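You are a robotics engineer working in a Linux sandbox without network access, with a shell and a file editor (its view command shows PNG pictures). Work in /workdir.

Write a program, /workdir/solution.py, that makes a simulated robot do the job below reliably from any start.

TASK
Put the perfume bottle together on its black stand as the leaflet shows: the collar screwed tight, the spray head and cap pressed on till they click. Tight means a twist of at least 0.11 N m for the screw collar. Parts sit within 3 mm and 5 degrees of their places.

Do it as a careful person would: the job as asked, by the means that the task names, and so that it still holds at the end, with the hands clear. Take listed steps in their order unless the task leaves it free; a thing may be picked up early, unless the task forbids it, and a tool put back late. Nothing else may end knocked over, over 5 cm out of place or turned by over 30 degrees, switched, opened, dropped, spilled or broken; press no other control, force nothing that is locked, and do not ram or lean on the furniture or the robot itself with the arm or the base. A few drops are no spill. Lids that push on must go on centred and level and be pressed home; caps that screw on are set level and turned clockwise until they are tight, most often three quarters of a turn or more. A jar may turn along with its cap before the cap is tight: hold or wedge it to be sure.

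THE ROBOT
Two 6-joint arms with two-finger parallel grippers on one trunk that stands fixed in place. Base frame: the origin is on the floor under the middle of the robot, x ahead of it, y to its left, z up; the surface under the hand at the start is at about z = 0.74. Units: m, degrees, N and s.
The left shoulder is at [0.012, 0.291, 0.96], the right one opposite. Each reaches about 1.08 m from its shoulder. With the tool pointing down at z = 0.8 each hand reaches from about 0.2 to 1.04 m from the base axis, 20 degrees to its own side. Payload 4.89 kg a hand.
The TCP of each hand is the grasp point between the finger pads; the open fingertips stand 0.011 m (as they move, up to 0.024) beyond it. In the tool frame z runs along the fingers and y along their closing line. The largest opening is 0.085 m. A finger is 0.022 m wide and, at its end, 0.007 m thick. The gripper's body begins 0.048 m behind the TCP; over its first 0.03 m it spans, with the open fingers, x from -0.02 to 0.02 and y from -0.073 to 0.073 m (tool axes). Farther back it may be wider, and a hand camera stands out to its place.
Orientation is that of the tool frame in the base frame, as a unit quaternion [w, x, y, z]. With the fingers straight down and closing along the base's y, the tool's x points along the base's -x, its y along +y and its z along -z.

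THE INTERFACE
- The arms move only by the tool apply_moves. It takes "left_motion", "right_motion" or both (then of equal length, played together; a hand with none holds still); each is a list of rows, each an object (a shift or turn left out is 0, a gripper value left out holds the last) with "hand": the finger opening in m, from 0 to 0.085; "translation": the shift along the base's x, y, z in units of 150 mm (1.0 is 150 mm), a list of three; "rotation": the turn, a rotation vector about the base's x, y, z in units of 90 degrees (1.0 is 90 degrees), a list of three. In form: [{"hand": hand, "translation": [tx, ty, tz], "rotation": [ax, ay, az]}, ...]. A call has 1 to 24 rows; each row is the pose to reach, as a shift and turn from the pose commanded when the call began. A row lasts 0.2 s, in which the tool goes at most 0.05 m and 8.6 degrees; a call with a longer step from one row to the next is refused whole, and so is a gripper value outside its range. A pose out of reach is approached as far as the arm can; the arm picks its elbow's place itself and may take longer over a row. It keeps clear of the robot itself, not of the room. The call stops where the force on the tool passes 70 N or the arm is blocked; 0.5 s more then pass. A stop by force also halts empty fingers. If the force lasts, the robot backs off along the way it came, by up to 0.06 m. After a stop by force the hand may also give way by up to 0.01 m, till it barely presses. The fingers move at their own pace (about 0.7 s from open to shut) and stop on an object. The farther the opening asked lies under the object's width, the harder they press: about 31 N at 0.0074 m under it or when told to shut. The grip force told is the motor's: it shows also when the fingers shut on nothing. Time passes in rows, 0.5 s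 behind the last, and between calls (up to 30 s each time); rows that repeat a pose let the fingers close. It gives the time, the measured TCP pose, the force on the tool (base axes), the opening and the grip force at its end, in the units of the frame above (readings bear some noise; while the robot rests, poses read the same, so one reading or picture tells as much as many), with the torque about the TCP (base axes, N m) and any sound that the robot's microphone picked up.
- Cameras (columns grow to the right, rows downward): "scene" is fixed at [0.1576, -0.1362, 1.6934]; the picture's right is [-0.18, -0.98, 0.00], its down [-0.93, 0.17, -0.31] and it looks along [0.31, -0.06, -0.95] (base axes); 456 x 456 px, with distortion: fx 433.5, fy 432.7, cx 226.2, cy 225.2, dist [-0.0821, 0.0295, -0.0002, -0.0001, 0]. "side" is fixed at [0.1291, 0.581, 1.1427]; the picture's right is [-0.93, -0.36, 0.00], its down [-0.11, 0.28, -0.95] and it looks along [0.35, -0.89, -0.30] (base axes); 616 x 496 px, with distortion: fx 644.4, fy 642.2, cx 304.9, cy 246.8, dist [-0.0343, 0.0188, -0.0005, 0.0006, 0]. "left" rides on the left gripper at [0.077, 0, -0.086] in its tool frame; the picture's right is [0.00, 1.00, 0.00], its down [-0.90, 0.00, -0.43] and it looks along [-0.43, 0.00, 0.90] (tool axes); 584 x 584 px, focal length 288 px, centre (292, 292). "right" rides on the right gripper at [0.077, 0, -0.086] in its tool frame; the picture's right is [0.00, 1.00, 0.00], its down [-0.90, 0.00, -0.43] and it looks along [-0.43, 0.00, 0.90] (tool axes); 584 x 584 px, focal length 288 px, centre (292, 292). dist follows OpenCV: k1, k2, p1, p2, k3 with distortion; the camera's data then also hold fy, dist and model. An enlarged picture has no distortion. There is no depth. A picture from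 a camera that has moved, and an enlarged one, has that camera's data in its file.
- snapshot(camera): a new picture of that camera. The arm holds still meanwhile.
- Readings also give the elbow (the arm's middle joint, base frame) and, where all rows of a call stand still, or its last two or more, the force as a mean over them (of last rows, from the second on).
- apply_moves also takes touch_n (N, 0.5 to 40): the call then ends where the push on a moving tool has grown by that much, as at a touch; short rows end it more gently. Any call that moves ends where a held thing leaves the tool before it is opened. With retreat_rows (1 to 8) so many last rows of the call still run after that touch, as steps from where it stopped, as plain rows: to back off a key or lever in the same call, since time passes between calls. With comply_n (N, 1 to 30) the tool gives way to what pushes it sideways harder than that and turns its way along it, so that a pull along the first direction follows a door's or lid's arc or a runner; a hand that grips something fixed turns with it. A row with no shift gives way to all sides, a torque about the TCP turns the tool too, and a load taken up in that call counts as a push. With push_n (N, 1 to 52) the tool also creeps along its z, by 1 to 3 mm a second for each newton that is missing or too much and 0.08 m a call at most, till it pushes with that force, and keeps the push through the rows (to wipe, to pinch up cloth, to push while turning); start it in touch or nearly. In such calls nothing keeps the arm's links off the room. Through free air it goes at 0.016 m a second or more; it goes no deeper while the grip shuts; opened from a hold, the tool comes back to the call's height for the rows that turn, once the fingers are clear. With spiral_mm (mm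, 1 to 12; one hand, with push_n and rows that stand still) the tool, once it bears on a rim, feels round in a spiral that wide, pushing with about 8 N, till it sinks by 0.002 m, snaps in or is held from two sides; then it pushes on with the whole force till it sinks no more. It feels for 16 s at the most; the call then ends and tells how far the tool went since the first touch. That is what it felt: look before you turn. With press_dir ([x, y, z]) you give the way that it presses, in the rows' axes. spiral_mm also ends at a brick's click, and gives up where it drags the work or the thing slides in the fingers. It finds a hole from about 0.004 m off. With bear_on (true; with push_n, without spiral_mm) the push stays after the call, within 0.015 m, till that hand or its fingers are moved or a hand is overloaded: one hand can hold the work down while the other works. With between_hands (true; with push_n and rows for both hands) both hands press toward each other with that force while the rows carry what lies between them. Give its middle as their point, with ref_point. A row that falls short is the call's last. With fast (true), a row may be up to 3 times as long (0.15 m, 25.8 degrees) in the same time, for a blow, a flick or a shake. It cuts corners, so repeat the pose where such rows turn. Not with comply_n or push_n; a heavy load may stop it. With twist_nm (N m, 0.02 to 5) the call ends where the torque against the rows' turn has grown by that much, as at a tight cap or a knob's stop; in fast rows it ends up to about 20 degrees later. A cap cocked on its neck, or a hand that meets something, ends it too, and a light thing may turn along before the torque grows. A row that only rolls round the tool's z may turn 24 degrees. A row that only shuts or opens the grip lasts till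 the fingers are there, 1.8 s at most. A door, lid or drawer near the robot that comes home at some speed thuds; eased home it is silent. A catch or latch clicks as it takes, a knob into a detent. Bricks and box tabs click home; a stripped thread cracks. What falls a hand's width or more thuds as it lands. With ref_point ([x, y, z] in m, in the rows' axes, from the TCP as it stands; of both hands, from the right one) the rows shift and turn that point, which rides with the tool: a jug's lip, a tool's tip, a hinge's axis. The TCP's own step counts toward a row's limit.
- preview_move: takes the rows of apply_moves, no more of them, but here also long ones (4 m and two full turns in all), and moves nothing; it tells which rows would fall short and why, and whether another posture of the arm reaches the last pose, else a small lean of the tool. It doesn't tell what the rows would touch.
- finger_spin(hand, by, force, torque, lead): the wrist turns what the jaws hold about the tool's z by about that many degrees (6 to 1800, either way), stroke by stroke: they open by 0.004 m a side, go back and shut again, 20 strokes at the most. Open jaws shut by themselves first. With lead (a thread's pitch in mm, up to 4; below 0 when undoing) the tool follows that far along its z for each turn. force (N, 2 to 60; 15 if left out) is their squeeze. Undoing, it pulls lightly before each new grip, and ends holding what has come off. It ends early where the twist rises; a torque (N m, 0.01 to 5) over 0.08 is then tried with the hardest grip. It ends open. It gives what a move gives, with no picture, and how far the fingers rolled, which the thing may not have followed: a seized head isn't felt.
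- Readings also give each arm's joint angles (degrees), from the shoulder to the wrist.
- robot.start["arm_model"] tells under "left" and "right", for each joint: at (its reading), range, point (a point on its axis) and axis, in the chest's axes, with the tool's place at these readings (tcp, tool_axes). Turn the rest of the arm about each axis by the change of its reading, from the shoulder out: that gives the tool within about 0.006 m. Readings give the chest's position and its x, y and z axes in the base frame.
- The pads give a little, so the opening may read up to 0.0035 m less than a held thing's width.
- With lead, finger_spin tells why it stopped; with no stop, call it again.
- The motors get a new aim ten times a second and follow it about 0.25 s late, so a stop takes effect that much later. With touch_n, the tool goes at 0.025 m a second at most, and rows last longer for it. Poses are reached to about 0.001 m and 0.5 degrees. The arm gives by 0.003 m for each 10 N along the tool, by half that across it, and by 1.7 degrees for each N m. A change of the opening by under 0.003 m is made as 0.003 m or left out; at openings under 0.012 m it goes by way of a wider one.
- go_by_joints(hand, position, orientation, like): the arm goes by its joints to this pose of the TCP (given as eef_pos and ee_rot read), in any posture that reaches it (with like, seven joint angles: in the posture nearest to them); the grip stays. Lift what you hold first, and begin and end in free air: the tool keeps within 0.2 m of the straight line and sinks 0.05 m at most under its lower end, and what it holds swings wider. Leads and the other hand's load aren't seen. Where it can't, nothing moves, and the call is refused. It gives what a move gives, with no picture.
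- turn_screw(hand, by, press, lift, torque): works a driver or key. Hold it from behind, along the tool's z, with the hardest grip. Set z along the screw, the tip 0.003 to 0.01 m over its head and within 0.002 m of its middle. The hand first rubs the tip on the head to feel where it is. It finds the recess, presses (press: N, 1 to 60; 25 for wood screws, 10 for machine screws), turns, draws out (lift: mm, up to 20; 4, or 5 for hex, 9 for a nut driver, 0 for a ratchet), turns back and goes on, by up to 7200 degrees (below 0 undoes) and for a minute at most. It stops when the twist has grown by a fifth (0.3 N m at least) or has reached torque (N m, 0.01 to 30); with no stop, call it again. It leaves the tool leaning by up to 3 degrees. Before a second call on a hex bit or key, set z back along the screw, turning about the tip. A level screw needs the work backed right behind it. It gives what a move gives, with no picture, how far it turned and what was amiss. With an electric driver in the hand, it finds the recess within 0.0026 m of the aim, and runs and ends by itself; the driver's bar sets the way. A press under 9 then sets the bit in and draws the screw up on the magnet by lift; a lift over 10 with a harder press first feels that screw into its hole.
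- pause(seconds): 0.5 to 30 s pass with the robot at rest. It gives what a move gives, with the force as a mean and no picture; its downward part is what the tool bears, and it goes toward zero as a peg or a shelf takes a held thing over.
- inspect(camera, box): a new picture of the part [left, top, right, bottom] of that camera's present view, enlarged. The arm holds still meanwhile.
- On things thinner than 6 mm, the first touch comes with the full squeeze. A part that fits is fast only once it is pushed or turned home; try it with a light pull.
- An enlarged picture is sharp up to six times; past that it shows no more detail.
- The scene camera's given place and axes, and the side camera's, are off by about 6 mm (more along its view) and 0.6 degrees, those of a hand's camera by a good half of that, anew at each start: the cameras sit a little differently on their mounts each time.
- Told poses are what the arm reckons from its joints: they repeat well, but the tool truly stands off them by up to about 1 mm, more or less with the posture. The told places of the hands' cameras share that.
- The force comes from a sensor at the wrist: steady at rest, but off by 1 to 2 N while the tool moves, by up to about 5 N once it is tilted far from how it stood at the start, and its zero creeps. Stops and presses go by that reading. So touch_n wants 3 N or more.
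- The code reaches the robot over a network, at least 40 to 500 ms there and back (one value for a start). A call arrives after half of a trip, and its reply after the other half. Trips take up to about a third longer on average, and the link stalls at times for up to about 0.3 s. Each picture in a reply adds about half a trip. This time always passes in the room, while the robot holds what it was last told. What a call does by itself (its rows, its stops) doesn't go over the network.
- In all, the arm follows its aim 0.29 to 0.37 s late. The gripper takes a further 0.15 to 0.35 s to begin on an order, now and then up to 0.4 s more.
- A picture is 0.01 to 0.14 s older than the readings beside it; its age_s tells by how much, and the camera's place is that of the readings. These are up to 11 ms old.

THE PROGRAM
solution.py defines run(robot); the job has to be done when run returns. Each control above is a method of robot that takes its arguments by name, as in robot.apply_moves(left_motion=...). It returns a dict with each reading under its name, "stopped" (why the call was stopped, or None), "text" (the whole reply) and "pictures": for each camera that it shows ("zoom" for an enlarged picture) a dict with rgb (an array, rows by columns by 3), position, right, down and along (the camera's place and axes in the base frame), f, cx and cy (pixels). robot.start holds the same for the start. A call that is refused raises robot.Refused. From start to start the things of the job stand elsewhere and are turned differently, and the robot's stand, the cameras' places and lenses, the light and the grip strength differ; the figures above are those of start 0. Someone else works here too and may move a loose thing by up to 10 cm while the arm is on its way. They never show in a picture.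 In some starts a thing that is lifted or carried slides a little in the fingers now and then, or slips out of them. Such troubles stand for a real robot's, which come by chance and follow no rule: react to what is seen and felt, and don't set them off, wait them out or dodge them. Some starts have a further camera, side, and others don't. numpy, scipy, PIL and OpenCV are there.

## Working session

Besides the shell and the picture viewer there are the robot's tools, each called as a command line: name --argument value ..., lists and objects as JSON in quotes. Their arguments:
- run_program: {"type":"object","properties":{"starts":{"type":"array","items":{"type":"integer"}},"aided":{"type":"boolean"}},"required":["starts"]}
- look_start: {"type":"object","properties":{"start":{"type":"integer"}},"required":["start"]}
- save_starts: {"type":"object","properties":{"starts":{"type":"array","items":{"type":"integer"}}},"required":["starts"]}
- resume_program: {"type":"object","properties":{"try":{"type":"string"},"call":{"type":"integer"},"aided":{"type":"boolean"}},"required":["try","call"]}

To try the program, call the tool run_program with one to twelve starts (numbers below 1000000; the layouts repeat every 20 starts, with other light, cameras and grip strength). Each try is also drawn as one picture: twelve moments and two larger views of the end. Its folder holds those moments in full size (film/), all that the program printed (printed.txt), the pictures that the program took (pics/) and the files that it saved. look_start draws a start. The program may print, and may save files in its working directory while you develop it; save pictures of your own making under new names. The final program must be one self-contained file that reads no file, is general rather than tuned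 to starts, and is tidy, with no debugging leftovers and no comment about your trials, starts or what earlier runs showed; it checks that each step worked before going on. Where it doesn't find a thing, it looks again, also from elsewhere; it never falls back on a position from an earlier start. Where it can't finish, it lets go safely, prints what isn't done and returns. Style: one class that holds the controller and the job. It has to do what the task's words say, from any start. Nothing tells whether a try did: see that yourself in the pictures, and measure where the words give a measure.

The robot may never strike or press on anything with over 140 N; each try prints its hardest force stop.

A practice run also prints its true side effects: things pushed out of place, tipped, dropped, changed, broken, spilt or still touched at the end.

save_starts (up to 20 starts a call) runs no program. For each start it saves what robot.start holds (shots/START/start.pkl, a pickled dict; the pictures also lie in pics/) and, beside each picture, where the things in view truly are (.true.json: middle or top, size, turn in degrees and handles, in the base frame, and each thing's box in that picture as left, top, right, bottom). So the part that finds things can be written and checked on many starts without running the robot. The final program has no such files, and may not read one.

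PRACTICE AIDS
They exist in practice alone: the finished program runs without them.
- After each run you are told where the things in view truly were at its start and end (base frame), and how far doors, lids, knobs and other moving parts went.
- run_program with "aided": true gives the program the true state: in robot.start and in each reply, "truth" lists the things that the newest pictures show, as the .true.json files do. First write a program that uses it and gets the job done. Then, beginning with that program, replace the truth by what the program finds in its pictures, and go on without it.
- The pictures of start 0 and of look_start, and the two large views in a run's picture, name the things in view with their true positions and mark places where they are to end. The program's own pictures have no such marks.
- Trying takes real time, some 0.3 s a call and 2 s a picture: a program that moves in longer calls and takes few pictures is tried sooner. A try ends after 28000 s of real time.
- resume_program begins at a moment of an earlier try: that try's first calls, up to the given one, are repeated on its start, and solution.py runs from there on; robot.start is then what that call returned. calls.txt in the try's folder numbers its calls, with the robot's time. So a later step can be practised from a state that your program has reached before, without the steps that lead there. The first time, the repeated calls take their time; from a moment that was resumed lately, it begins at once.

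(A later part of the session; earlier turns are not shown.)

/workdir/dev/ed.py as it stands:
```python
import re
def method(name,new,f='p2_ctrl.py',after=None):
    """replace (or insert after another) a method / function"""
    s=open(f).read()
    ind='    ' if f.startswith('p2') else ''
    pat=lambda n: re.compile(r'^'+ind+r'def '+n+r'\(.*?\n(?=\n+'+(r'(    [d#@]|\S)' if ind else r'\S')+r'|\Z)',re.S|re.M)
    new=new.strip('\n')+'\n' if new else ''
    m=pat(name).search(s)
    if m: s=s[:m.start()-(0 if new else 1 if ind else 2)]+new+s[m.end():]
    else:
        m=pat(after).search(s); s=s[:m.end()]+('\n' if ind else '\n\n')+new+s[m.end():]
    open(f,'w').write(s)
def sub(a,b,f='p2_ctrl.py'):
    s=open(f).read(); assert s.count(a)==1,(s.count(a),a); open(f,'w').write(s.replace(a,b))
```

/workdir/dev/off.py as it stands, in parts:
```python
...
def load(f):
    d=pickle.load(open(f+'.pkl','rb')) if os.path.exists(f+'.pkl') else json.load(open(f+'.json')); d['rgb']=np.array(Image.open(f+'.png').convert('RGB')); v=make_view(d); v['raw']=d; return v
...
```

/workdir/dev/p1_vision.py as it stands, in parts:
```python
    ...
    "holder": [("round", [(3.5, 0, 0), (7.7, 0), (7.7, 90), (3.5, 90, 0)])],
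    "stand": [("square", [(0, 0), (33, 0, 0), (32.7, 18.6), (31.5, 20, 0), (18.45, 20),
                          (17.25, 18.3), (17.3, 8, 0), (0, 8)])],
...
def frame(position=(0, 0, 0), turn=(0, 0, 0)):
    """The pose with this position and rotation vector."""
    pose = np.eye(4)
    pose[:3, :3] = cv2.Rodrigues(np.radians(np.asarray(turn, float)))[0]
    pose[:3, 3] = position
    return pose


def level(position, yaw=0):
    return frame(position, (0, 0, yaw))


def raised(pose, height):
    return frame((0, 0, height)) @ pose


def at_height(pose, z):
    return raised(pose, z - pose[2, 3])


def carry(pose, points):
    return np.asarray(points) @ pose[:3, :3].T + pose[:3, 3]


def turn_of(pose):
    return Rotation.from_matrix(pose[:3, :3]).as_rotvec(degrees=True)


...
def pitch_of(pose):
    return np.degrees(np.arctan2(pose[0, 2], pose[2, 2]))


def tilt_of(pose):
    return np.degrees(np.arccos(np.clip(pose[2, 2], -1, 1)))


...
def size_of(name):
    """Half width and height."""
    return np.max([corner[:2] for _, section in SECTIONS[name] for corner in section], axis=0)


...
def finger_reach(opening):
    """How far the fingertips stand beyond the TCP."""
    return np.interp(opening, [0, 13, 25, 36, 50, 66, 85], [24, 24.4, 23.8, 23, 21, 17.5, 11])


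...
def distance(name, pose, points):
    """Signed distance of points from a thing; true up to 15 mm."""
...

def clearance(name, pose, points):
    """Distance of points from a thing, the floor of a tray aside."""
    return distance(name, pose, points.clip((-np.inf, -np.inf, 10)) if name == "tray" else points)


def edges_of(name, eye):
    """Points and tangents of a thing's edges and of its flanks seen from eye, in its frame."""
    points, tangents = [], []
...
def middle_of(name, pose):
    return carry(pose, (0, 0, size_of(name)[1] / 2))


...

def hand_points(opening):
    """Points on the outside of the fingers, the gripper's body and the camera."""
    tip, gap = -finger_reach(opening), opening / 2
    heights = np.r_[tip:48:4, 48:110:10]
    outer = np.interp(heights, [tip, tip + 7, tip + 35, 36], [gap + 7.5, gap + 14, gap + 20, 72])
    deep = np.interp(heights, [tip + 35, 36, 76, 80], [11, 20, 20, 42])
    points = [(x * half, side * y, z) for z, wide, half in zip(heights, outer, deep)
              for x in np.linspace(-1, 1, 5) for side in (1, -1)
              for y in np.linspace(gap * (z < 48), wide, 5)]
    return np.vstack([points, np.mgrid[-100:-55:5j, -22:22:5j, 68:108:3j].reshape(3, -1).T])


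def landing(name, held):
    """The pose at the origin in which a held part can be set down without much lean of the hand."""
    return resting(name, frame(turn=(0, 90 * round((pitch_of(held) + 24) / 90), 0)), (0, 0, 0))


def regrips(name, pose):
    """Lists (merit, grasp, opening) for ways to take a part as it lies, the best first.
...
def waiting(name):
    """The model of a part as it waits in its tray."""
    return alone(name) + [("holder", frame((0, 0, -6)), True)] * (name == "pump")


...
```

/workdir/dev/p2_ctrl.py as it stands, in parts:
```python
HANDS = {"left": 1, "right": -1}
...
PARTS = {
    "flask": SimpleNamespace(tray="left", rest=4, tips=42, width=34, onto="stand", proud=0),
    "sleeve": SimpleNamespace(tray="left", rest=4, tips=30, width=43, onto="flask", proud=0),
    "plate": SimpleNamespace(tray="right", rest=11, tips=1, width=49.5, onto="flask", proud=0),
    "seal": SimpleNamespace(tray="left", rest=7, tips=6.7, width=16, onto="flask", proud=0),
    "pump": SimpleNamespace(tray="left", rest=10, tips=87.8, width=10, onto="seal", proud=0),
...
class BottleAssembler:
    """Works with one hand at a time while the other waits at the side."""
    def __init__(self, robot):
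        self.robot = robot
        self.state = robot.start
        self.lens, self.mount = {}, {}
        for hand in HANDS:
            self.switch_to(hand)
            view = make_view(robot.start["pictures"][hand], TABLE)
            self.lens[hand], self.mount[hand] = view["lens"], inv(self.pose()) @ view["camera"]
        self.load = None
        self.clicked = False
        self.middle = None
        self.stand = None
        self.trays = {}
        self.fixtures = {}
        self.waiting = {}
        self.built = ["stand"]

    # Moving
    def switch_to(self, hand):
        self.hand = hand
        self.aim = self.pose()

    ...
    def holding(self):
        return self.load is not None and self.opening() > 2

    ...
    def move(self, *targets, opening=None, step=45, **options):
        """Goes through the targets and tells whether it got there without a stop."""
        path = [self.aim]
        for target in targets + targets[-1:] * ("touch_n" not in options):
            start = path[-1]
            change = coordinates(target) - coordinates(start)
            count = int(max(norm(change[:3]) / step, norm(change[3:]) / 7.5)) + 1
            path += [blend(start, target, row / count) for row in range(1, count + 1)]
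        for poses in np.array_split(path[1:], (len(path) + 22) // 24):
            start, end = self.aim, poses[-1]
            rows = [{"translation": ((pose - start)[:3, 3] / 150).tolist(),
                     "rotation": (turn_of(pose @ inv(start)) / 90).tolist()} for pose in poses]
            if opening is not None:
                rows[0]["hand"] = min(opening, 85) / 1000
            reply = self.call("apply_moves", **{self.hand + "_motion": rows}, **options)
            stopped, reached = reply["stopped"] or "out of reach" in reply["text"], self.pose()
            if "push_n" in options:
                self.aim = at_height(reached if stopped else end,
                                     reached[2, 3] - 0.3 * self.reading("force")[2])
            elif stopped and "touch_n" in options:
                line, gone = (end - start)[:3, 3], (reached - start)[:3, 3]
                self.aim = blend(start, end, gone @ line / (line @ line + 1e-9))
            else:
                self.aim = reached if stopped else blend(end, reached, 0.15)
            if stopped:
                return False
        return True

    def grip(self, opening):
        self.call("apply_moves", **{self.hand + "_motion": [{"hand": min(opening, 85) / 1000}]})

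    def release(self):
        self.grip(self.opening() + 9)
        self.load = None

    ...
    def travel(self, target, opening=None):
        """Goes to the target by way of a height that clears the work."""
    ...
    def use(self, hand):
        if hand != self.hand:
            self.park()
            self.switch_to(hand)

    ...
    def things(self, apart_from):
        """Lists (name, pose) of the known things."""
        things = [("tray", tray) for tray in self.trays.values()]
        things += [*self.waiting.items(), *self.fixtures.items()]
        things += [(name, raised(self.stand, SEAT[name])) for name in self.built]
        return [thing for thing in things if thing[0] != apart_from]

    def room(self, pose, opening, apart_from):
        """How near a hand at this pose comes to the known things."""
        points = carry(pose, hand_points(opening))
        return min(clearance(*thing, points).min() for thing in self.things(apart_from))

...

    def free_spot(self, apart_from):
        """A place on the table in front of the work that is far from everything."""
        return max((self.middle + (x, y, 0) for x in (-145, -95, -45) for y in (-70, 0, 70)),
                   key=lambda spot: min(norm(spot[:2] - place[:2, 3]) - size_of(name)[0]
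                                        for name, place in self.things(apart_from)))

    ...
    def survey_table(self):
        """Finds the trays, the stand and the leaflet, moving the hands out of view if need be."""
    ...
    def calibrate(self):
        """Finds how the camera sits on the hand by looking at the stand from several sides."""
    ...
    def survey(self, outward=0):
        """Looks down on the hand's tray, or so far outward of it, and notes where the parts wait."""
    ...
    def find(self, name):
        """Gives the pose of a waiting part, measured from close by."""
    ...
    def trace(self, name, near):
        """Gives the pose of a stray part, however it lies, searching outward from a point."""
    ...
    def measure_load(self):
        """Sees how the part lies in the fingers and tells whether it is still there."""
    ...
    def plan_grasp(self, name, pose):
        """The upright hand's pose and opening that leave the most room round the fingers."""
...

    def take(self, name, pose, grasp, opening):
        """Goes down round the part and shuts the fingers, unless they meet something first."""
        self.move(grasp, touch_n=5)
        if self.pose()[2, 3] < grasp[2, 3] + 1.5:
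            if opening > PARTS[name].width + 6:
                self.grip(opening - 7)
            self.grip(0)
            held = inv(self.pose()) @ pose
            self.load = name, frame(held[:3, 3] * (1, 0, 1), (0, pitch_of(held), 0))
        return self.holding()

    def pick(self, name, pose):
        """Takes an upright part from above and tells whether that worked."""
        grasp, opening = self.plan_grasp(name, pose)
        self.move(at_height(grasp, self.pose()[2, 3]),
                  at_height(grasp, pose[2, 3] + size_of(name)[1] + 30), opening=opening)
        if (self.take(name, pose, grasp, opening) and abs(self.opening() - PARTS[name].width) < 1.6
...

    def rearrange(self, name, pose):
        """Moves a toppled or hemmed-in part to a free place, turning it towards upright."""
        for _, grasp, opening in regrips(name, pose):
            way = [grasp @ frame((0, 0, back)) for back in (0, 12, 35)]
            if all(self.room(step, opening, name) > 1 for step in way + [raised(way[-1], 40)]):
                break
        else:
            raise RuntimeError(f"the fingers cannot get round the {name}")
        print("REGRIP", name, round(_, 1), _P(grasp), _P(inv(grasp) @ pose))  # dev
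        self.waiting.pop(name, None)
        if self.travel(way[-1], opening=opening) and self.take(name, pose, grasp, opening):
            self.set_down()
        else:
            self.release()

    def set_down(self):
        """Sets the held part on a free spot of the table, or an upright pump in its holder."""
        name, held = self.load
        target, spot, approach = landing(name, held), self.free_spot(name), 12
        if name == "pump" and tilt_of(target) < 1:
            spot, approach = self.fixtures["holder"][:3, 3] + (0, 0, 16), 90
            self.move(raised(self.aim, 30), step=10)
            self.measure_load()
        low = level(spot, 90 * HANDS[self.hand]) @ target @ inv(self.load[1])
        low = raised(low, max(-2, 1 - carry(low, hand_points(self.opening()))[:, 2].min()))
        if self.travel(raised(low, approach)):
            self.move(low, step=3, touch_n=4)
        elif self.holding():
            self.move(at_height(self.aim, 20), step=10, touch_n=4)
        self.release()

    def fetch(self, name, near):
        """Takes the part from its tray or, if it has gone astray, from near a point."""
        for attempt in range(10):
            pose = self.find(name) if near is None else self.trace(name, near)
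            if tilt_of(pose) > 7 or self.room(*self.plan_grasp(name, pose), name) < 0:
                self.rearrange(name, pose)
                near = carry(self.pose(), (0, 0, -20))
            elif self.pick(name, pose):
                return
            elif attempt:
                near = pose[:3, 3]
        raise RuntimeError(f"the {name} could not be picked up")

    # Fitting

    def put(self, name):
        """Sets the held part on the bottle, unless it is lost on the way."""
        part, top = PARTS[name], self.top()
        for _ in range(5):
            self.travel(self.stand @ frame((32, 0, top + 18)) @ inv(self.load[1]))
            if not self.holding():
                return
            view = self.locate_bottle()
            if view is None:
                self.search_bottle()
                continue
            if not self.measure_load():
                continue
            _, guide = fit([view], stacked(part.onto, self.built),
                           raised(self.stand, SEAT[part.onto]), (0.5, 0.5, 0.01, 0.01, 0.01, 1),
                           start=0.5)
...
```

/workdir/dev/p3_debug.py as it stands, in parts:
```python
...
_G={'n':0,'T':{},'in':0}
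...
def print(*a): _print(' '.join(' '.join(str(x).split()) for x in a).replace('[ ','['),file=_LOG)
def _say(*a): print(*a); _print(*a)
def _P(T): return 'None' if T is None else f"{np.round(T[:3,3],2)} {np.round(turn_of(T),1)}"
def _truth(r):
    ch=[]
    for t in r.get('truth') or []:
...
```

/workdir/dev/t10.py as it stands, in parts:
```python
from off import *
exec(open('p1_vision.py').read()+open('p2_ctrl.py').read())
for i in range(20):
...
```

View /tmp/a.png

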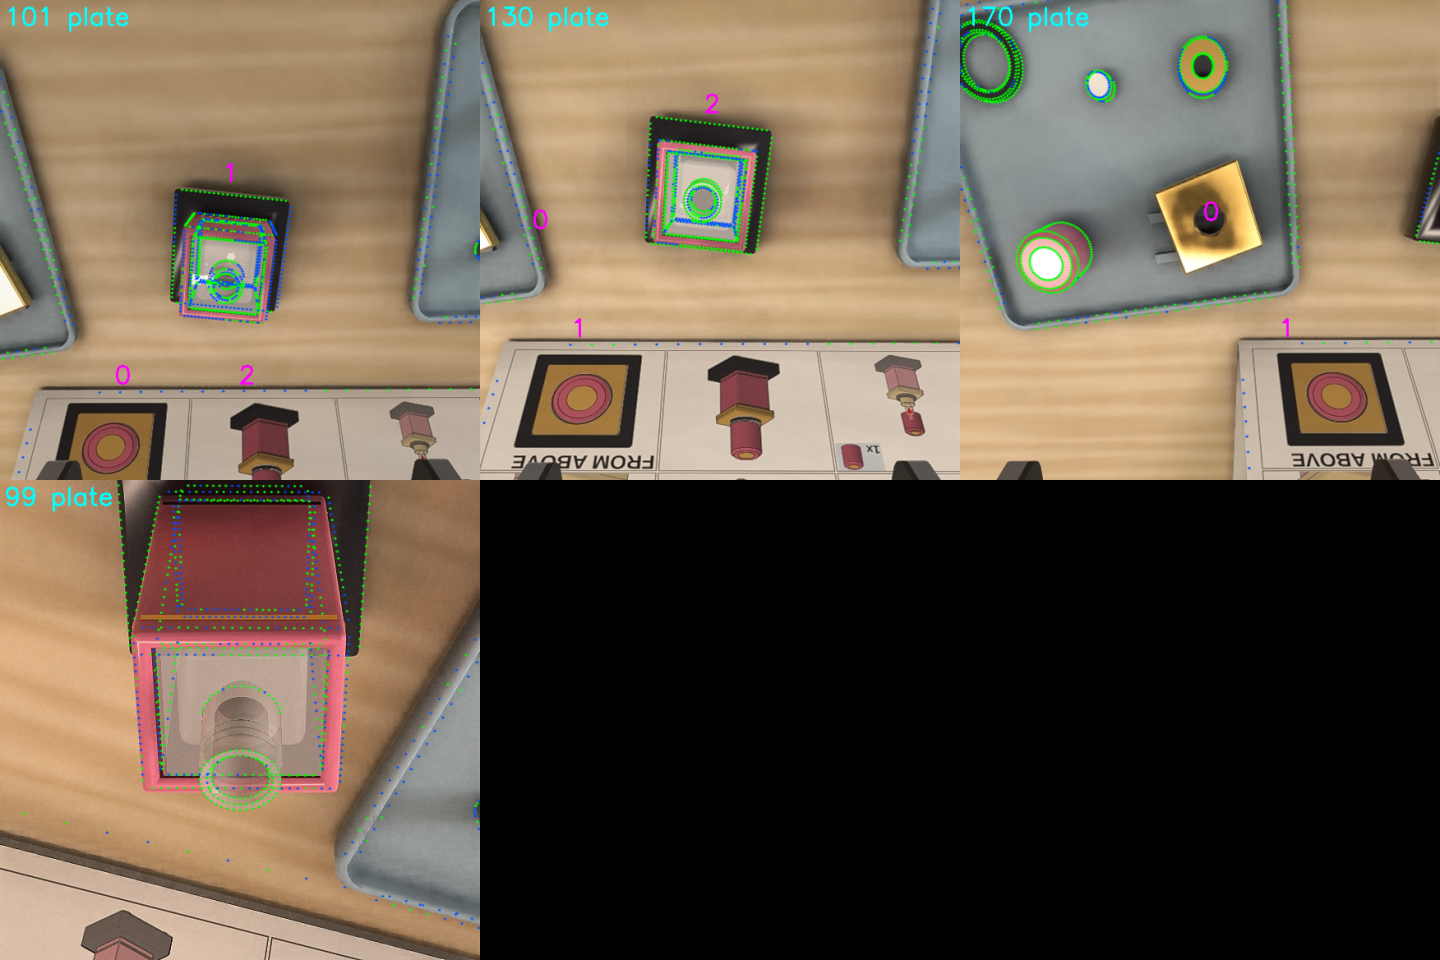

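```bash
cd /workdir/dev; cat > /tmp/e.py <<'EOF'
from ed import *
V='p1_vision.py'
method('clearance','''
def clearance(name, pose, points):
    """Distance of points from a thing; a tray's floor is left out and the leaflet given a berth."""
    if name == "tray":
        points = points.clip((-np.inf, -np.inf, 10))
    return distance(name, pose, points) - 8 * (name == "leaflet")
''',V)
sub('''    "stand": [("square"''','''    "snag": [("round", [(0, 0), (7, 0), (7, 10), (0, 10)])],
    "stand": [("square"''',V)
sub('''        self.load = None
        self.clicked = False
''','''        self.load = None
        self.load_width = 0
        self.clicked = False
''')
sub('''        self.waiting = {}
        self.built''','''        self.waiting = {}
        self.snags = []
        self.built''')
sub("return self.load is not None and self.opening() > 2","return self.load is not None and self.opening() > max(2, self.load_width - 2.5)")
sub("things += [*self.waiting.items(), *self.fixtures.items()]","things += [*self.waiting.items(), *self.fixtures.items(), *self.snags]")
method('take','''
    def take(self, name, pose, grasp, opening):
        """Goes down round the part and shuts the fingers, or notes where they met something."""
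        self.move(grasp, touch_n=5)
        if self.pose()[2, 3] > grasp[2, 3] + 1.5:
            tips = [(0, side * (opening / 2 + 4), -finger_reach(opening)) for side in (1, -1)]
            self.snags += [("snag", raised(level(tip), -10)) for tip in carry(self.pose(), tips)]
            return False
        if opening > PARTS[name].width + 6:
            self.grip(opening - 7)
        self.grip(0)
        held = inv(self.pose()) @ pose
        self.load = name, frame(held[:3, 3] * (1, 0, 1), (0, pitch_of(held), 0))
        self.load_width = self.opening()
        return self.holding()
''')
sub('''        else:
            raise RuntimeError(f"the fingers cannot get round the {name}")
''','''        else:
            self.snags = []
            return
''')
method('fetch','''
    def fetch(self, name, near):
        """Takes the part from its tray or, if it has gone astray, from near a point."""
        for attempt in range(12):
            pose = self.find(name) if near is None else self.trace(name, near)
            if tilt_of(pose) > 7 or self.room(*self.plan_grasp(name, pose), name) < 0:
                near = self.rearrange(name, pose)
            elif self.pick(name, pose):
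                self.snags = []
                return
            elif attempt:
                near = pose[:3, 3]
        raise RuntimeError(f"the {name} could not be picked up")
''')
method('rearrange','''
    def rearrange(self, name, pose):
        """Moves a toppled or hemmed-in part to a free place, turning it towards upright.

        Gives the point near which it then lies.
        """
        for _, grasp, opening in regrips(name, pose):
            way = [grasp @ frame((0, 0, back)) for back in (0, 12, 35)]
            if any(self.room(step, opening, name) < 1 for step in way + [raised(way[-1], 40)]):
                continue
            print("REGRIP", name, round(_, 1), _P(grasp), _P(inv(grasp) @ pose))  # dev
            if not (self.travel(way[-1], opening=opening) and self.take(name, pose, grasp, opening)):
                self.release()
                break
            self.waiting.pop(name, None)
            self.set_down()
            return carry(self.pose(), (0, 0, -20))
        else:
            print("NO REGRIP", name)  # dev
            self.snags = []
        return middle_of(name, pose)
''')
sub('''        for _ in range(5):
            self.travel(self.stand @ frame((32, 0, top + 18)) @ inv(self.load[1]))
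            if not self.holding():
''','''        for _ in range(5):
            if self.holding():
                self.travel(self.stand @ frame((32, 0, top + 18)) @ inv(self.load[1]))
            if not self.holding():
''')
EOF
PYTHONPATH=. python /tmp/e.py
cat > h_drop.py <<'EOF'

# harness: fetches parts and lets go of them in the air
def _dassemble(self):
    self.survey_table(); self.switch_to("left")
    for hand in ("right","left"):
        self.use(hand); self.calibrate(); self.survey()
    rng=np.random.default_rng(int(abs(self.stand[0,3])*1000))
    for name,n in DROPS:
        _G['part']=name; near=None; home=None
        try:
            for k in range(n+1):
                self.fetch(name,near); print('FETCHED',name)
                if home is None: home=self.pose()[:3,3]
                if k==n: break
                b=self.stand[:3,3]+(0,HANDS[self.hand]*70,0)
                p=home+(b-home)*rng.uniform(0,1)*(k%3==2)+rng.uniform(-25,25,3)*(k>0); p[2]=rng.uniform(132,160)-self.load[1][2,3]
                self.travel(level(p,rng.uniform(-30,30))@frame(turn=(rng.uniform(-15,15),rng.uniform(-10,25),0)))
                print('DROP',name); self.release(); near=self.pose()[:3,3]
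            # out of the way
            if name=='pump': self.set_down(); self.waiting[name]=at_height(self.fixtures['holder'],10); continue
            spot=max((self.middle+(x,HANDS[self.hand]*y,0) for x in(-170,-110,-50) for y in (200,270,340,400)),key=lambda s:min(norm(s[:2]-pl[:2,3])-1.4*size_of(m)[0] for m,pl in self.things(name)))
            low=level(spot)@inv(self.load[1]); self.travel(raised(low,12)); self.move(raised(low,-2),step=3,touch_n=4); self.release(); self.waiting[name]=level(spot)
        except RuntimeError as e:
            print('FAILED Error',e); self.release()
BottleAssembler.assemble=_dassemble
EOF
(cat h_drop.py; echo 'DROPS=[("plate",5)]') > /tmp/h.py; ./mk dev /tmp/h.py
python - <<'EOF'
s=open('/workdir/dev/sm').read()
s=s.replace('''        elif l.startswith("DROP")''','''        elif l.startswith(("FETCHED","NO REGRIP")): out.append(w[0])
        elif l.startswith("DROP")''')
open('/workdir/dev/sm','w').write(s)
EOF
```

```text
1331 ../solution.py
```

run_program --starts '[1,5,12,18]' --aided true

```text
start 1: the program ran to its end; ended at 166 s after 71 calls; force stops 0; side effects: none; picture: runs/020_start1/film.png
truly, at the start (base frame, m): perfume stand middle [0.528, -0.147, 0.75], turned -102.0 degrees; glass flask middle [0.522, 0.105, 0.788], turned -82.0 degrees; lacquer sleeve middle [0.599, 0.117, 0.774], turned -82.0 degrees; square shoulder plate middle [0.562, -0.285, 0.756], turned -87.0 degrees; neck seal middle [0.536, 0.011, 0.752], turned -82.0 degrees; pump with its dip tube middle [0.613, 0.023, 0.801], turned -82.0 degrees; neck band middle [0.453, -0.497, 0.743], turned -150.0 degrees; screw collar middle [0.479, -0.278, 0.754], turned -87.0 degrees; spray head middle [0.482, -0.332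, 0.75], turned -87.0 degrees; round perfume cap middle [0.566, -0.371, 0.764], turned -87.0 degrees; trim tray middle [0.524, -0.325, 0.747], turned -87.0 degrees; bottle tray middle [0.566, 0.066, 0.787], turned -82.0 degrees; perfume leaflet middle [0.775, -0.156, 0.873], turned -96.0 degrees; blue lead middle [0.605, -0.752, 0.742]; blue plug middle [0.712, -0.724, 0.745], turned -94.0 degrees
truly, at the end (base frame, m): perfume stand middle [0.576, -0.113, 0.75], turned -106.0 degrees; glass flask middle [0.522, 0.105, 0.788], turned -82.0 degrees; lacquer sleeve middle [0.599, 0.117, 0.774], turned -82.0 degrees; square shoulder plate middle [0.39, -0.125, 0.765], turned 0.0 degrees; neck seal middle [0.536, 0.011, 0.752], turned -82.0 degrees; pump with its dip tube middle [0.613, 0.023, 0.801], turned -82.0 degrees; neck band middle [0.453, -0.497, 0.743], turned -150.0 degrees; screw collar middle [0.479, -0.278, 0.754], turned -87.0 degrees; spray head middle [0.482, -0.332, 0.75], turned -87.0 degrees; round perfume cap middle [0.566, -0.371, 0.764], turned -87.0 degrees; trim tray middle [0.524, -0.325, 0.747], turned -87.0 degrees; bottle tray middle [0.566, 0.066, 0.787], turned -82.0 degrees; perfume leaflet middle [0.775, -0.156, 0.873], turned -96.0 degrees
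f(w,r[1]).round(1)} tilt {tilt_of(r[1]):.0f}' if name=='examine' else r),x); return r
                      ~~^^^
  File "solution.py", line 1234, in _P
    def _P(T): return 'None' if T is None else f"{np.round(T[:3,3],2)} {np.round(turn_of(T),1)}"
                                                           ~^^^^^^
IndexError: too many indices for array: array is 1-dimensional, but 2 were indexed

calls 71 built 0

start 5: the program ran to its end; ended at 277 s after 93 calls; force stops 0; side effects: none; picture: runs/020_start5/film.png
truly, at the start (base frame, m): perfume stand middle [0.611, 0.069, 0.75], turned -97.0 degrees; glass flask middle [0.541, 0.295, 0.788], turned -76.0 degrees; lacquer sleeve middle [0.616, 0.314, 0.774], turned -76.0 degrees; square shoulder plate middle [0.659, -0.107, 0.756], turned -84.0 degrees; neck seal middle [0.564, 0.203, 0.752], turned -76.0 degrees; pump with its dip tube middle [0.64, 0.222, 0.801], turned -76.0 degrees; neck band middle [0.608, -0.312, 0.743], turned -37.0 degrees; screw collar middle [0.576, -0.104, 0.754], turned -84.0 degrees; spray head middle [0.582, -0.158, 0.75], turned -84.0 degrees; round perfume cap middle [0.669, -0.192, 0.764], turned -84.0 degrees; bottle tray middle [0.589, 0.261, 0.787], turned -76.0 degrees; trim tray middle [0.624, -0.149, 0.747], turned -84.0 degrees; perfume leaflet middle [0.836, 0.09, 0.873], turned -86.0 degrees
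truly, at the end (base frame, m): perfume stand middle [0.611, 0.069, 0.75], turned -97.0 degrees; glass flask middle [0.541, 0.295, 0.788], turned -76.0 degrees; lacquer sleeve middle [0.616, 0.314, 0.774], turned -76.0 degrees; square shoulder plate middle [0.461, -0.02, 0.745], turned -90.0 degrees; neck seal middle [0.564, 0.203, 0.752], turned -76.0 degrees; pump with its dip tube middle [0.64, 0.222, 0.801], turned -76.0 degrees; neck band middle [0.608, -0.312, 0.743], turned -37.0 degrees; screw collar middle [0.577, -0.103, 0.754], turned -84.0 degrees; spray head middle [0.583, -0.158, 0.75], turned -84.0 degrees; round perfume cap middle [0.669, -0.192, 0.764], turned -84.0 degrees; trim tray middle [0.624, -0.148, 0.747], turned -84.0 degrees; bottle tray middle [0.589, 0.261, 0.787], turned -76.0 degrees; perfume leaflet middle [0.836, 0.09, 0.873], turned -86.0 degrees
f(w,r[1]).round(1)} tilt {tilt_of(r[1]):.0f}' if name=='examine' else r),x); return r
                      ~~^^^
  File "solution.py", line 1234, in _P
    def _P(T): return 'None' if T is None else f"{np.round(T[:3,3],2)} {np.round(turn_of(T),1)}"
                                                           ~^^^^^^
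IndexError: too many indices for array: array is 1-dimensional, but 2 were indexed

calls 93 built 0

start 12: the program ran to its end; ended at 158 s after 65 calls; force stops 0; side effects: none; picture: runs/020_start12/film.png
truly, at the start (base frame, m): perfume stand middle [0.484, 0.005, 0.75], turned -115.0 degrees; glass flask middle [0.397, 0.275, 0.788], turned -90.0 degrees; lacquer sleeve middle [0.475, 0.275, 0.774], turned -90.0 degrees; square shoulder plate middle [0.47, -0.157, 0.756], turned -103.0 degrees; neck seal middle [0.398, 0.18, 0.752], turned -90.0 degrees; pump with its dip tube middle [0.476, 0.18, 0.801], turned -90.0 degrees; neck band middle [0.387, -0.242, 0.747], turned -33.0 degrees; screw collar middle [0.392, -0.127, 0.754], turned -103.0 degrees; spray head middle [0.38, -0.181, 0.75], turned -103.0 degrees; round perfume cap middle [0.451, -0.241, 0.764], turned -103.0 degrees; purple pyjama top middle [0.818, -0.382, 0.784], its own corners (two of the hem, then the upper outer ends) [[0.912, -0.373, 0.743], [0.808, -0.401, 0.742], [0.898, -0.253, 0.752], [0.887, -0.441, 0.741]], the middle of its top edge [0.708, -0.35, 0.744], 12% lying open; perfume leaflet middle [0.662, 0.028, 0.873], turned -90.0 degrees; trim tray middle [0.423, -0.185, 0.747], turned -103.0 degrees; bottle tray middle [0.436, 0.23, 0.787], turned -90.0 degrees; lit mirror middle [0.766, -0.571, 0.845], turned -90.0 degrees; blue plug middle [0.641, -0.566, 0.745], turned -90.0 degrees
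truly, at the end (base frame, m): perfume stand middle [0.484, 0.005, 0.75], turned -115.0 degrees; glass flask middle [0.397, 0.275, 0.788], turned -90.0 degrees; lacquer sleeve middle [0.475, 0.275, 0.774], turned -90.0 degrees; square shoulder plate middle [0.275, 0.031, 0.765], turned 0.0 degrees; neck seal middle [0.398, 0.18, 0.752], turned -90.0 degrees; pump with its dip tube middle [0.476, 0.18, 0.801], turned -90.0 degrees; neck band middle [0.387, -0.242, 0.747], turned -33.0 degrees; screw collar middle [0.392, -0.127, 0.754], turned -103.0 degrees; spray head middle [0.38, -0.181, 0.75], turned -103.0 degrees; round perfume cap middle [0.451, -0.241, 0.764], turned -103.0 degrees; trim tray middle [0.422, -0.185, 0.747], turned -103.0 degrees; bottle tray middle [0.436, 0.23, 0.787], turned -90.0 degrees; perfume leaflet middle [0.662, 0.028, 0.873], turned -90.0 degrees
f(w,r[1]).round(1)} tilt {tilt_of(r[1]):.0f}' if name=='examine' else r),x); return r
                      ~~^^^
  File "solution.py", line 1234, in _P
    def _P(T): return 'None' if T is None else f"{np.round(T[:3,3],2)} {np.round(turn_of(T),1)}"
                                                           ~^^^^^^
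IndexError: too many indices for array: array is 1-dimensional, but 2 were indexed

calls 65 built 0

start 18: the program ran to its end; ended at 206 s after 73 calls; force stops 0; side effects: none; picture: runs/020_start18/film.png
truly, at the start (base frame, m): perfume stand middle [0.407, 0.065, 0.75], turned -70.0 degrees; glass flask middle [0.401, 0.279, 0.788], turned -91.0 degrees; lacquer sleeve middle [0.479, 0.278, 0.774], turned -91.0 degrees; square shoulder plate middle [0.463, -0.143, 0.756], turned -86.0 degrees; neck seal middle [0.4, 0.184, 0.752], turned -91.0 degrees; pump with its dip tube middle [0.478, 0.183, 0.801], turned -91.0 degrees; neck band middle [0.417, -0.345, 0.743], turned -109.0 degrees; screw collar middle [0.38, -0.138, 0.754], turned -86.0 degrees; spray head middle [0.384, -0.192, 0.75], turned -86.0 degrees; round perfume cap middle [0.469, -0.229, 0.764], turned -86.0 degrees; bottle tray middle [0.439, 0.233, 0.787], turned -91.0 degrees; purple pyjama top middle [0.814, -0.365, 0.784], its own corners (two of the hem, then the upper outer ends) [[0.908, -0.356, 0.743], [0.804, -0.384, 0.742], [0.894, -0.236, 0.752], [0.883, -0.424, 0.741]], the middle of its top edge [0.704, -0.334, 0.744], 12% lying open; perfume leaflet middle [0.65, 0.03, 0.873], turned -90.0 degrees; trim tray middle [0.426, -0.184, 0.747], turned -86.0 degrees; lit mirror middle [0.762, -0.555, 0.845], turned -90.0 degrees; blue plug middle [0.638, -0.55, 0.745], turned -90.0 degrees
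truly, at the end (base frame, m): perfume stand middle [0.407, 0.065, 0.75], turned -70.0 degrees; glass flask middle [0.401, 0.279, 0.788], turned -91.0 degrees; lacquer sleeve middle [0.479, 0.278, 0.774], turned -91.0 degrees; square shoulder plate middle [0.305, -0.046, 0.765], turned 90.0 degrees; neck seal middle [0.4, 0.184, 0.752], turned -91.0 degrees; pump with its dip tube middle [0.478, 0.183, 0.801], turned -91.0 degrees; neck band middle [0.417, -0.345, 0.743], turned -109.0 degrees; screw collar middle [0.381, -0.138, 0.754], turned -86.0 degrees; spray head middle [0.385, -0.193, 0.75], turned -86.0 degrees; round perfume cap middle [0.47, -0.23, 0.764], turned -86.0 degrees; trim tray middle [0.426, -0.185, 0.747], turned -86.0 degrees; bottle tray middle [0.439, 0.233, 0.787], turned -91.0 degrees; perfume leaflet middle [0.65, 0.03, 0.873], turned -90.0 degrees
f(w,r[1]).round(1)} tilt {tilt_of(r[1]):.0f}' if name=='examine' else r),x); return r
                      ~~^^^
  File "solution.py", line 1234, in _P
    def _P(T): return 'None' if T is None else f"{np.round(T[:3,3],2)} {np.round(turn_of(T),1)}"
                                                           ~^^^^^^
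IndexError: too many indices for array: array is 1-dimensional, but 2 were indexed

calls 73 built 0
```

```bash
cd /workdir/dev; ./sm 020
```

```text
020_start1 71 cal0.67 cal0.73 FETCHED 
   DROP:plate#50 THUD#51 ex0.67/170 (true 170) 2)} {np.round(turn_of(T),1)}" ~^^^^^^ IndexError: too many indices for array: array is 1-dimensional, but 2 were indexed
020_start5 93 cal0.68 cal0.7 FETCHED 
   DROP:plate#43 THUD#44 ex0.62/2 (true 0) FETCHED 
   DROP:plate#63 ex0.33/73 ex0.68/17 (true 17) 2)} {np.round(turn_of(T),1)}" ~^^^^^^ IndexError: too many indices for array: array is 1-dimensional, but 2 were indexed
020_start12 65 cal0.74 cal0.73 FETCHED 
   DROP:plate#43 THUD#44 ex0.59/165 (true 165) [#64 out of reach] 2)} {np.round(turn_of(T),1)}" ~^^^^^^ IndexError: too many indices for array: array is 1-dimensional, but 2 were indexed
020_start18 73 cal0.7 cal0.66 FETCHED 
   DROP:plate#43 THUD#44 ex0.29/61 ex0.69/162 (true 162) [#72 out of reach] 2)} {np.round(turn_of(T),1)}" ~^^^^^^ IndexError: too many indices for array: array is 1-dimensional, but 2 were indexed
```

```bash
cd /workdir/dev; sed -i "s/^def _P(T): return 'None' if T is None else /def _P(T): return 'None' if T is None else str(T.round()) if T.ndim==1 else /" p3_debug.py; ./lg 020_12 54 65 420 | grep -v -E "^(File|\^|~)" | head -22 | cut -c1-420; ./lg 020_18 69 72 420 | head -7
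```

```text
#54 ap r n13 t105.3 [420.3 -58.5 120.2] [0.2 0.1 -0.3] F [0.7, 0.0, 0.5] Mz 0.0 o 84.8 0  
#55 inspect right 
 match plate 1 0.72 [430.37 -61.8 18.78] [122.4 118.4 -18.5]
 match plate 1 0.64 [429.76 -62.32 16.25] [171.7 -3.6 -6.6]
 match plate 1 0.73 [429.68 -61.42 19.57] [122.9 118.3 -20.6]
>> examine plate 0.59 mid[430.1 -62.8 12.6] tilt 165 
>> trace plate [430.46 -61.39 17.88] [123. 118.8 -18.6] true (430, -63, 0, 25, 178, 165)
REGRIP plate -6.3 [430.67 -66.17 26.15] [14.1 -10.2 86.7] [2.37 0. -9.25] [173.9 -0. -46.6]
#56 ap r n3 t136.9 [420. -58.5 156. ] [0.2 0.1 -0.3] F [1.3, 0.4, 0.2] Mz -0.02 o 84.8 0  
#57 ap r n16 t140.9 [432.2 -75.9 59.8] [2.8 -15.5 87.7] F [2.0, -0.5, 0.5] Mz 0.1 o 58.8 0  
#58 ap r n1 t143.1 [430.6 -66.3 26.4] [2.7 -15.5 87.7] F [1.5, -0.2, 0.9] Mz 0.07 o 58.8 0 touch_n=5 
#59 ap r n1 t144.4 [430.5 -66.4 26.4] [2.7 -15.5 87.7] F [1.6, 0.1, 0.9] Mz 0.09 o 52.0 0  
#60 ap r n1 t146.4 [430.6 -66.4 26.5] [2.7 -15.5 87.7] F [0.9, 0.2, 3.7] Mz 0.08 o 49.6 35  
>> take plate True 
#61 ap r n5 t148.2 [430.4 -66.5 142. ] [2.8 -15.5 87.7] F [1.4, -0.3, -0.3] Mz 0.06 o 49.6 36  
TRUE plate(430,-63,116,141,178,165)
#62 ap r n15 t151.9 [340.9 -17.4 141.8] [1. 28.3 -15.3] F [2.1, -0.6, 0.1] Mz 0.02 o 49.6 36  
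TRUE plate(334,-15,105,154,75,122)
#63 ap r n15 t155.7 [274.5 18.4 43.4] [-0.1 59.9 -90.1] F [1.7, -0.7, 0.3] Mz 0.27 o 49.6 35  
TRUE plate(275,31,11,61,0,90)
#64 ap r n5 t156.9 [274.5 18.4 43.5] [-0.1 59.9 -90.1] F [1.6, -0.9, 0.5] Mz 0.25 o 49.6 35 touch_n=4 right hand out of reach, approached as far as the arm can: row 2 (row 2: the arm would meet the robot's body; short by 0.005 m and 0.0 degrees)
TRUE plate(275,31,12,61,0,90)
#69 ap r n1 t195.8 [520.7 -144.5 32.5] [7.8 -13.6 28.5] F [-3.3, 2.2, 5.6] Mz 0.02 o 49.6 40  
TRUE plate(521,-142,0,32,-149,161)
>> take plate True 
#70 ap r n5 t197.6 [520.7 -144.7 144.2] [7.6 -13.6 28.5] F [-0.4, -0.4, -1.1] Mz -0.03 o 49.6 41  
TRUE plate(521,-142,112,143,-149,161)
#71 ap r n23 t203.0 [303.9 -61.2 39.7] [-0. 59.9 -89.7] F [0.7, -1.5, -0.2] Mz 0.06 o 49.6 41  
TRUE plate(304,-45,4,54,83,91)
```

```bash
cd /workdir/dev; cat > /tmp/h.py <<'EOF'

def _dassemble(self):
    self.survey_table(); self.switch_to("left"); _G['job']=self
    for hand in ("right","left"):
        self.use(hand); s=HANDS[hand]
        self.travel(level((430,0,200)))
        first=True
        for yaw,pitch in ((90*s,60),(60*s,60),(0,0),(0,-40),(-90*s,40),(-90*s,-40)):
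            print('MAP',hand,yaw,pitch)
            for y in (-200,-70,70,200):
                o=[]
                for x in (240,280,310,340,370,400,700,780):
                    T=level((x,y,25),yaw)@frame(turn=(0,pitch,0))
                    rows=[{"translation": ((p - self.aim)[:3, 3] / 150).tolist(),"rotation": (turn_of(p @ inv(self.aim)) / 90).tolist()} for p in (at_height(T,150),T)]
                    r=self.robot.preview_move(**{hand+'_motion':rows}); t=r['text']
                    if first or (x==400 and y==-70 and yaw==90*s): print('TEXT',list(r),t[:400]); first=False
                    o.append(f"{x}:{'body' if 'body' in t else 'X' if 'short by' in t else 'ok'}")
                print(y,*o)
BottleAssembler.assemble=_dassemble
EOF
./mk dev /tmp/h.py
```

```text
1324 ../solution.py
```

run_program --starts '[5]' --aided true

```text
start 5: the program ran to its end; ended at 138 s after 392 calls; force stops 0; side effects: none; picture: runs/021_start5/film.png
truly, at the start (base frame, m): perfume stand middle [0.611, 0.069, 0.75], turned -97.0 degrees; glass flask middle [0.541, 0.295, 0.788], turned -76.0 degrees; lacquer sleeve middle [0.616, 0.314, 0.774], turned -76.0 degrees; square shoulder plate middle [0.659, -0.107, 0.756], turned -84.0 degrees; neck seal middle [0.564, 0.203, 0.752], turned -76.0 degrees; pump with its dip tube middle [0.64, 0.222, 0.801], turned -76.0 degrees; neck band middle [0.608, -0.312, 0.743], turned -37.0 degrees; screw collar middle [0.576, -0.104, 0.754], turned -84.0 degrees; spray head middle [0.582, -0.158, 0.75], turned -84.0 degrees; round perfume cap middle [0.669, -0.192, 0.764], turned -84.0 degrees; bottle tray middle [0.589, 0.261, 0.787], turned -76.0 degrees; trim tray middle [0.624, -0.149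, 0.747], turned -84.0 degrees; perfume leaflet middle [0.836, 0.09, 0.873], turned -86.0 degrees
truly, at the end (base frame, m): perfume stand middle [0.611, 0.069, 0.75], turned -97.0 degrees; glass flask middle [0.541, 0.295, 0.788], turned -76.0 degrees; lacquer sleeve middle [0.616, 0.314, 0.774], turned -76.0 degrees; square shoulder plate middle [0.659, -0.107, 0.756], turned -84.0 degrees; neck seal middle [0.564, 0.203, 0.752], turned -76.0 degrees; pump with its dip tube middle [0.64, 0.222, 0.801], turned -76.0 degrees; neck band middle [0.608, -0.312, 0.743], turned -37.0 degrees; screw collar middle [0.576, -0.104, 0.754], turned -84.0 degrees; spray head middle [0.582, -0.158, 0.75], turned -84.0 degrees; round perfume cap middle [0.669, -0.192, 0.764], turned -84.0 degrees; bottle tray middle [0.589, 0.261, 0.787], turned -76.0 degrees; trim tray middle [0.624, -0.149, 0.747], turned -84.0 degrees; blue lead middle [0.766, -0.55, 0.742]; blue plug middle [0.867, -0.506, 0.745], turned -84.0 degrees; blue plug middle [0.873, -0.573, 0.744], turned -84.0 degrees
calls 8 built 0
```

```bash
cd /workdir/dev; grep -v -E "^(#|TRUE| ?match)" ../runs/021_start5/log.txt | sed -E 's/ [0-9]+:ok//g' | cut -c1-500 | tr '\n' '|' | sed 's/MAP/\nMAP/g'
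```

```text
MAP right -90 60|TEXT ['stopped', 'text', 'right hand would fall short', 'truth', 'pictures'] right hand would fall short: row 1, 2 (row 1: the arm would meet the robot's body; short by 0.028 m and 10.0 degrees; no clear posture reaches the last pose from here; it does with the tool turned by [-11.0, 5.0, 9.0] degrees about the base axes)|-200 240:body 280:body 310:body|TEXT ['stopped', 'text', 'every row is in reach', 'truth', 'pictures'] every row is in reach|-70 240:body 280:body 310:body|70 240:body 280:body|200 240:body|
MAP right -60 60|-200|-70|70|200 780:X|
MAP right 0 0|-200|-70|70|200 780:X|
MAP right 0 -40|-200 240:body 280:body 310:body 340:body|-70 240:body 280:body|70 240:body 280:body|200 240:X 280:X 310:X 340:X 370:X|
MAP right 90 40|-200|-70|70 700:X 780:X|200 240:X 700:X 780:X|
MAP right 90 -40|-200 240:body 280:body 310:body|-70 240:body|70|200|
MAP left 90 60|TEXT ['stopped', 'text', 'left hand would fall short', 'truth', 'pictures'] left hand would fall short: row 2 (row 2: the arm would meet the robot's body; short by 0.042 m and 0.0 degrees; no clear posture reaches the last pose from here; it does with the tool turned by [-15.0, 0.0, 0.0] degrees about the base axes)|-200 240:body|TEXT ['stopped', 'text', 'every row is in reach', 'truth', 'pictures'] every row is in reach|-70 240:body 280:body|70 240:body 280:body 310:body|200 240:body 280:body 310:body|
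MAP left 60 60|-200 780:X|-70|70|200|
MAP left 0 0|-200 780:X|-70|70|200|
MAP left 0 -40|-200 240:X 280:X 310:X 340:X|-70 240:body 280:body|70 240:body 280:body|200 240:body 280:body 310:body 340:body|
MAP left -90 40|-200 240:X 700:X 780:X|-70 700:X 780:X|70|200|
MAP left -90 -40|-200|-70|70 240:body|200 240:body 280:body 310:body|Not done: flask, sleeve, plate, seal, pump, collar, band, head, cap.|
```

```bash
cd /workdir/dev; cat > /tmp/e.py <<'EOF'
from ed import *
V='p1_vision.py'
method('rows_for','''
def rows_for(start, poses):
    """The poses as the robot's rows."""
    return [{"translation": ((pose - start)[:3, 3] / 150).tolist(),
             "rotation": (turn_of(pose @ inv(start)) / 90).tolist()} for pose in poses]
''',V,after='blend')
sub('''            rows = [{"translation": ((pose - start)[:3, 3] / 150).tolist(),
                     "rotation": (turn_of(pose @ inv(start)) / 90).tolist()} for pose in poses]
''','''            rows = rows_for(start, poses)
''')
method('reaches','''
    def reaches(self, pose):
        rows = rows_for(self.aim, [at_height(pose, 150), pose])
        return "would fall short" not in self.robot.preview_move(**{self.hand + "_motion": rows})["text"]
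''',after='move')
method('free_spot','''
    def free_spots(self, apart_from):
        """Places on the table in front of the work, the one farthest from everything first."""
        return sorted((self.middle + (x, y, 0) for x in (-145, -95, -45) for y in (-70, 0, 70)),
                      key=lambda spot: max(size_of(name)[0] - norm(spot[:2] - place[:2, 3])
                                           for name, place in self.things(apart_from)))
''')
method('set_down','''
    def set_down(self):
        """Sets the held part on a free spot of the table, or an upright pump in its holder."""
        name, held = self.load
        target, spots, approach = landing(name, held), self.free_spots(name)[:3], 12
        if name == "pump" and tilt_of(target) < 1:
            spots, approach = [self.fixtures["holder"][:3, 3] + (0, 0, 16)], 90
            self.move(raised(self.aim, 30), step=10)
            self.measure_load()
        low = target @ inv(self.load[1])
        low = raised(low, max(-2, 1 - carry(low, hand_points(self.opening()))[:, 2].min()))
        ways = [level(spot, yaw * HANDS[self.hand]) @ low for spot in spots for yaw in (90, 60, 0)]
        low = next((way for way in ways if self.room(way, self.opening() + 9, name) > 1
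                    and self.reaches(way)), ways[0])
        if self.travel(raised(low, approach)):
            self.move(low, step=3, touch_n=4)
        elif self.holding():
            self.move(at_height(self.aim, 20), step=10, touch_n=4)
        self.release()
''')
sub('''            if any(self.room(step, opening, name) < 1 for step in way + [raised(way[-1], 40)]):
                continue
''','''            if (any(self.room(step, opening, name) < 1 for step in way + [raised(way[-1], 40)])
                    or not self.reaches(grasp)):
                continue
''')
method('hand_points','''
def hand_points(opening):
    """Points on the outside of the fingers, the gripper's body, the wrist and the camera."""
    tip, gap = -finger_reach(opening), opening / 2
    heights = np.r_[tip:48:4, 48:200:12]
    outer = np.interp(heights, [tip, tip + 7, tip + 35, 36, 110, 130],
                      [gap + 7.5, gap + 14, gap + 20, 72, 72, 45])
    deep = np.interp(heights, [tip + 35, 36, 76, 80], [11, 20, 20, 42])
    points = [(x * half, side * y, z) for z, wide, half in zip(heights, outer, deep)
              for x in np.linspace(-1, 1, 5) for side in (1, -1)
              for y in np.linspace(gap * (z < 48), wide, 5)]
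    return np.vstack([points, np.mgrid[-100:-55:5j, -22:22:5j, 68:108:3j].reshape(3, -1).T])
''',V)
EOF
PYTHONPATH=. python /tmp/e.py
(cat h_drop.py; echo 'DROPS=[("plate",5)]') > /tmp/h.py; ./mk dev /tmp/h.py
```

```text
1345 ../solution.py
```

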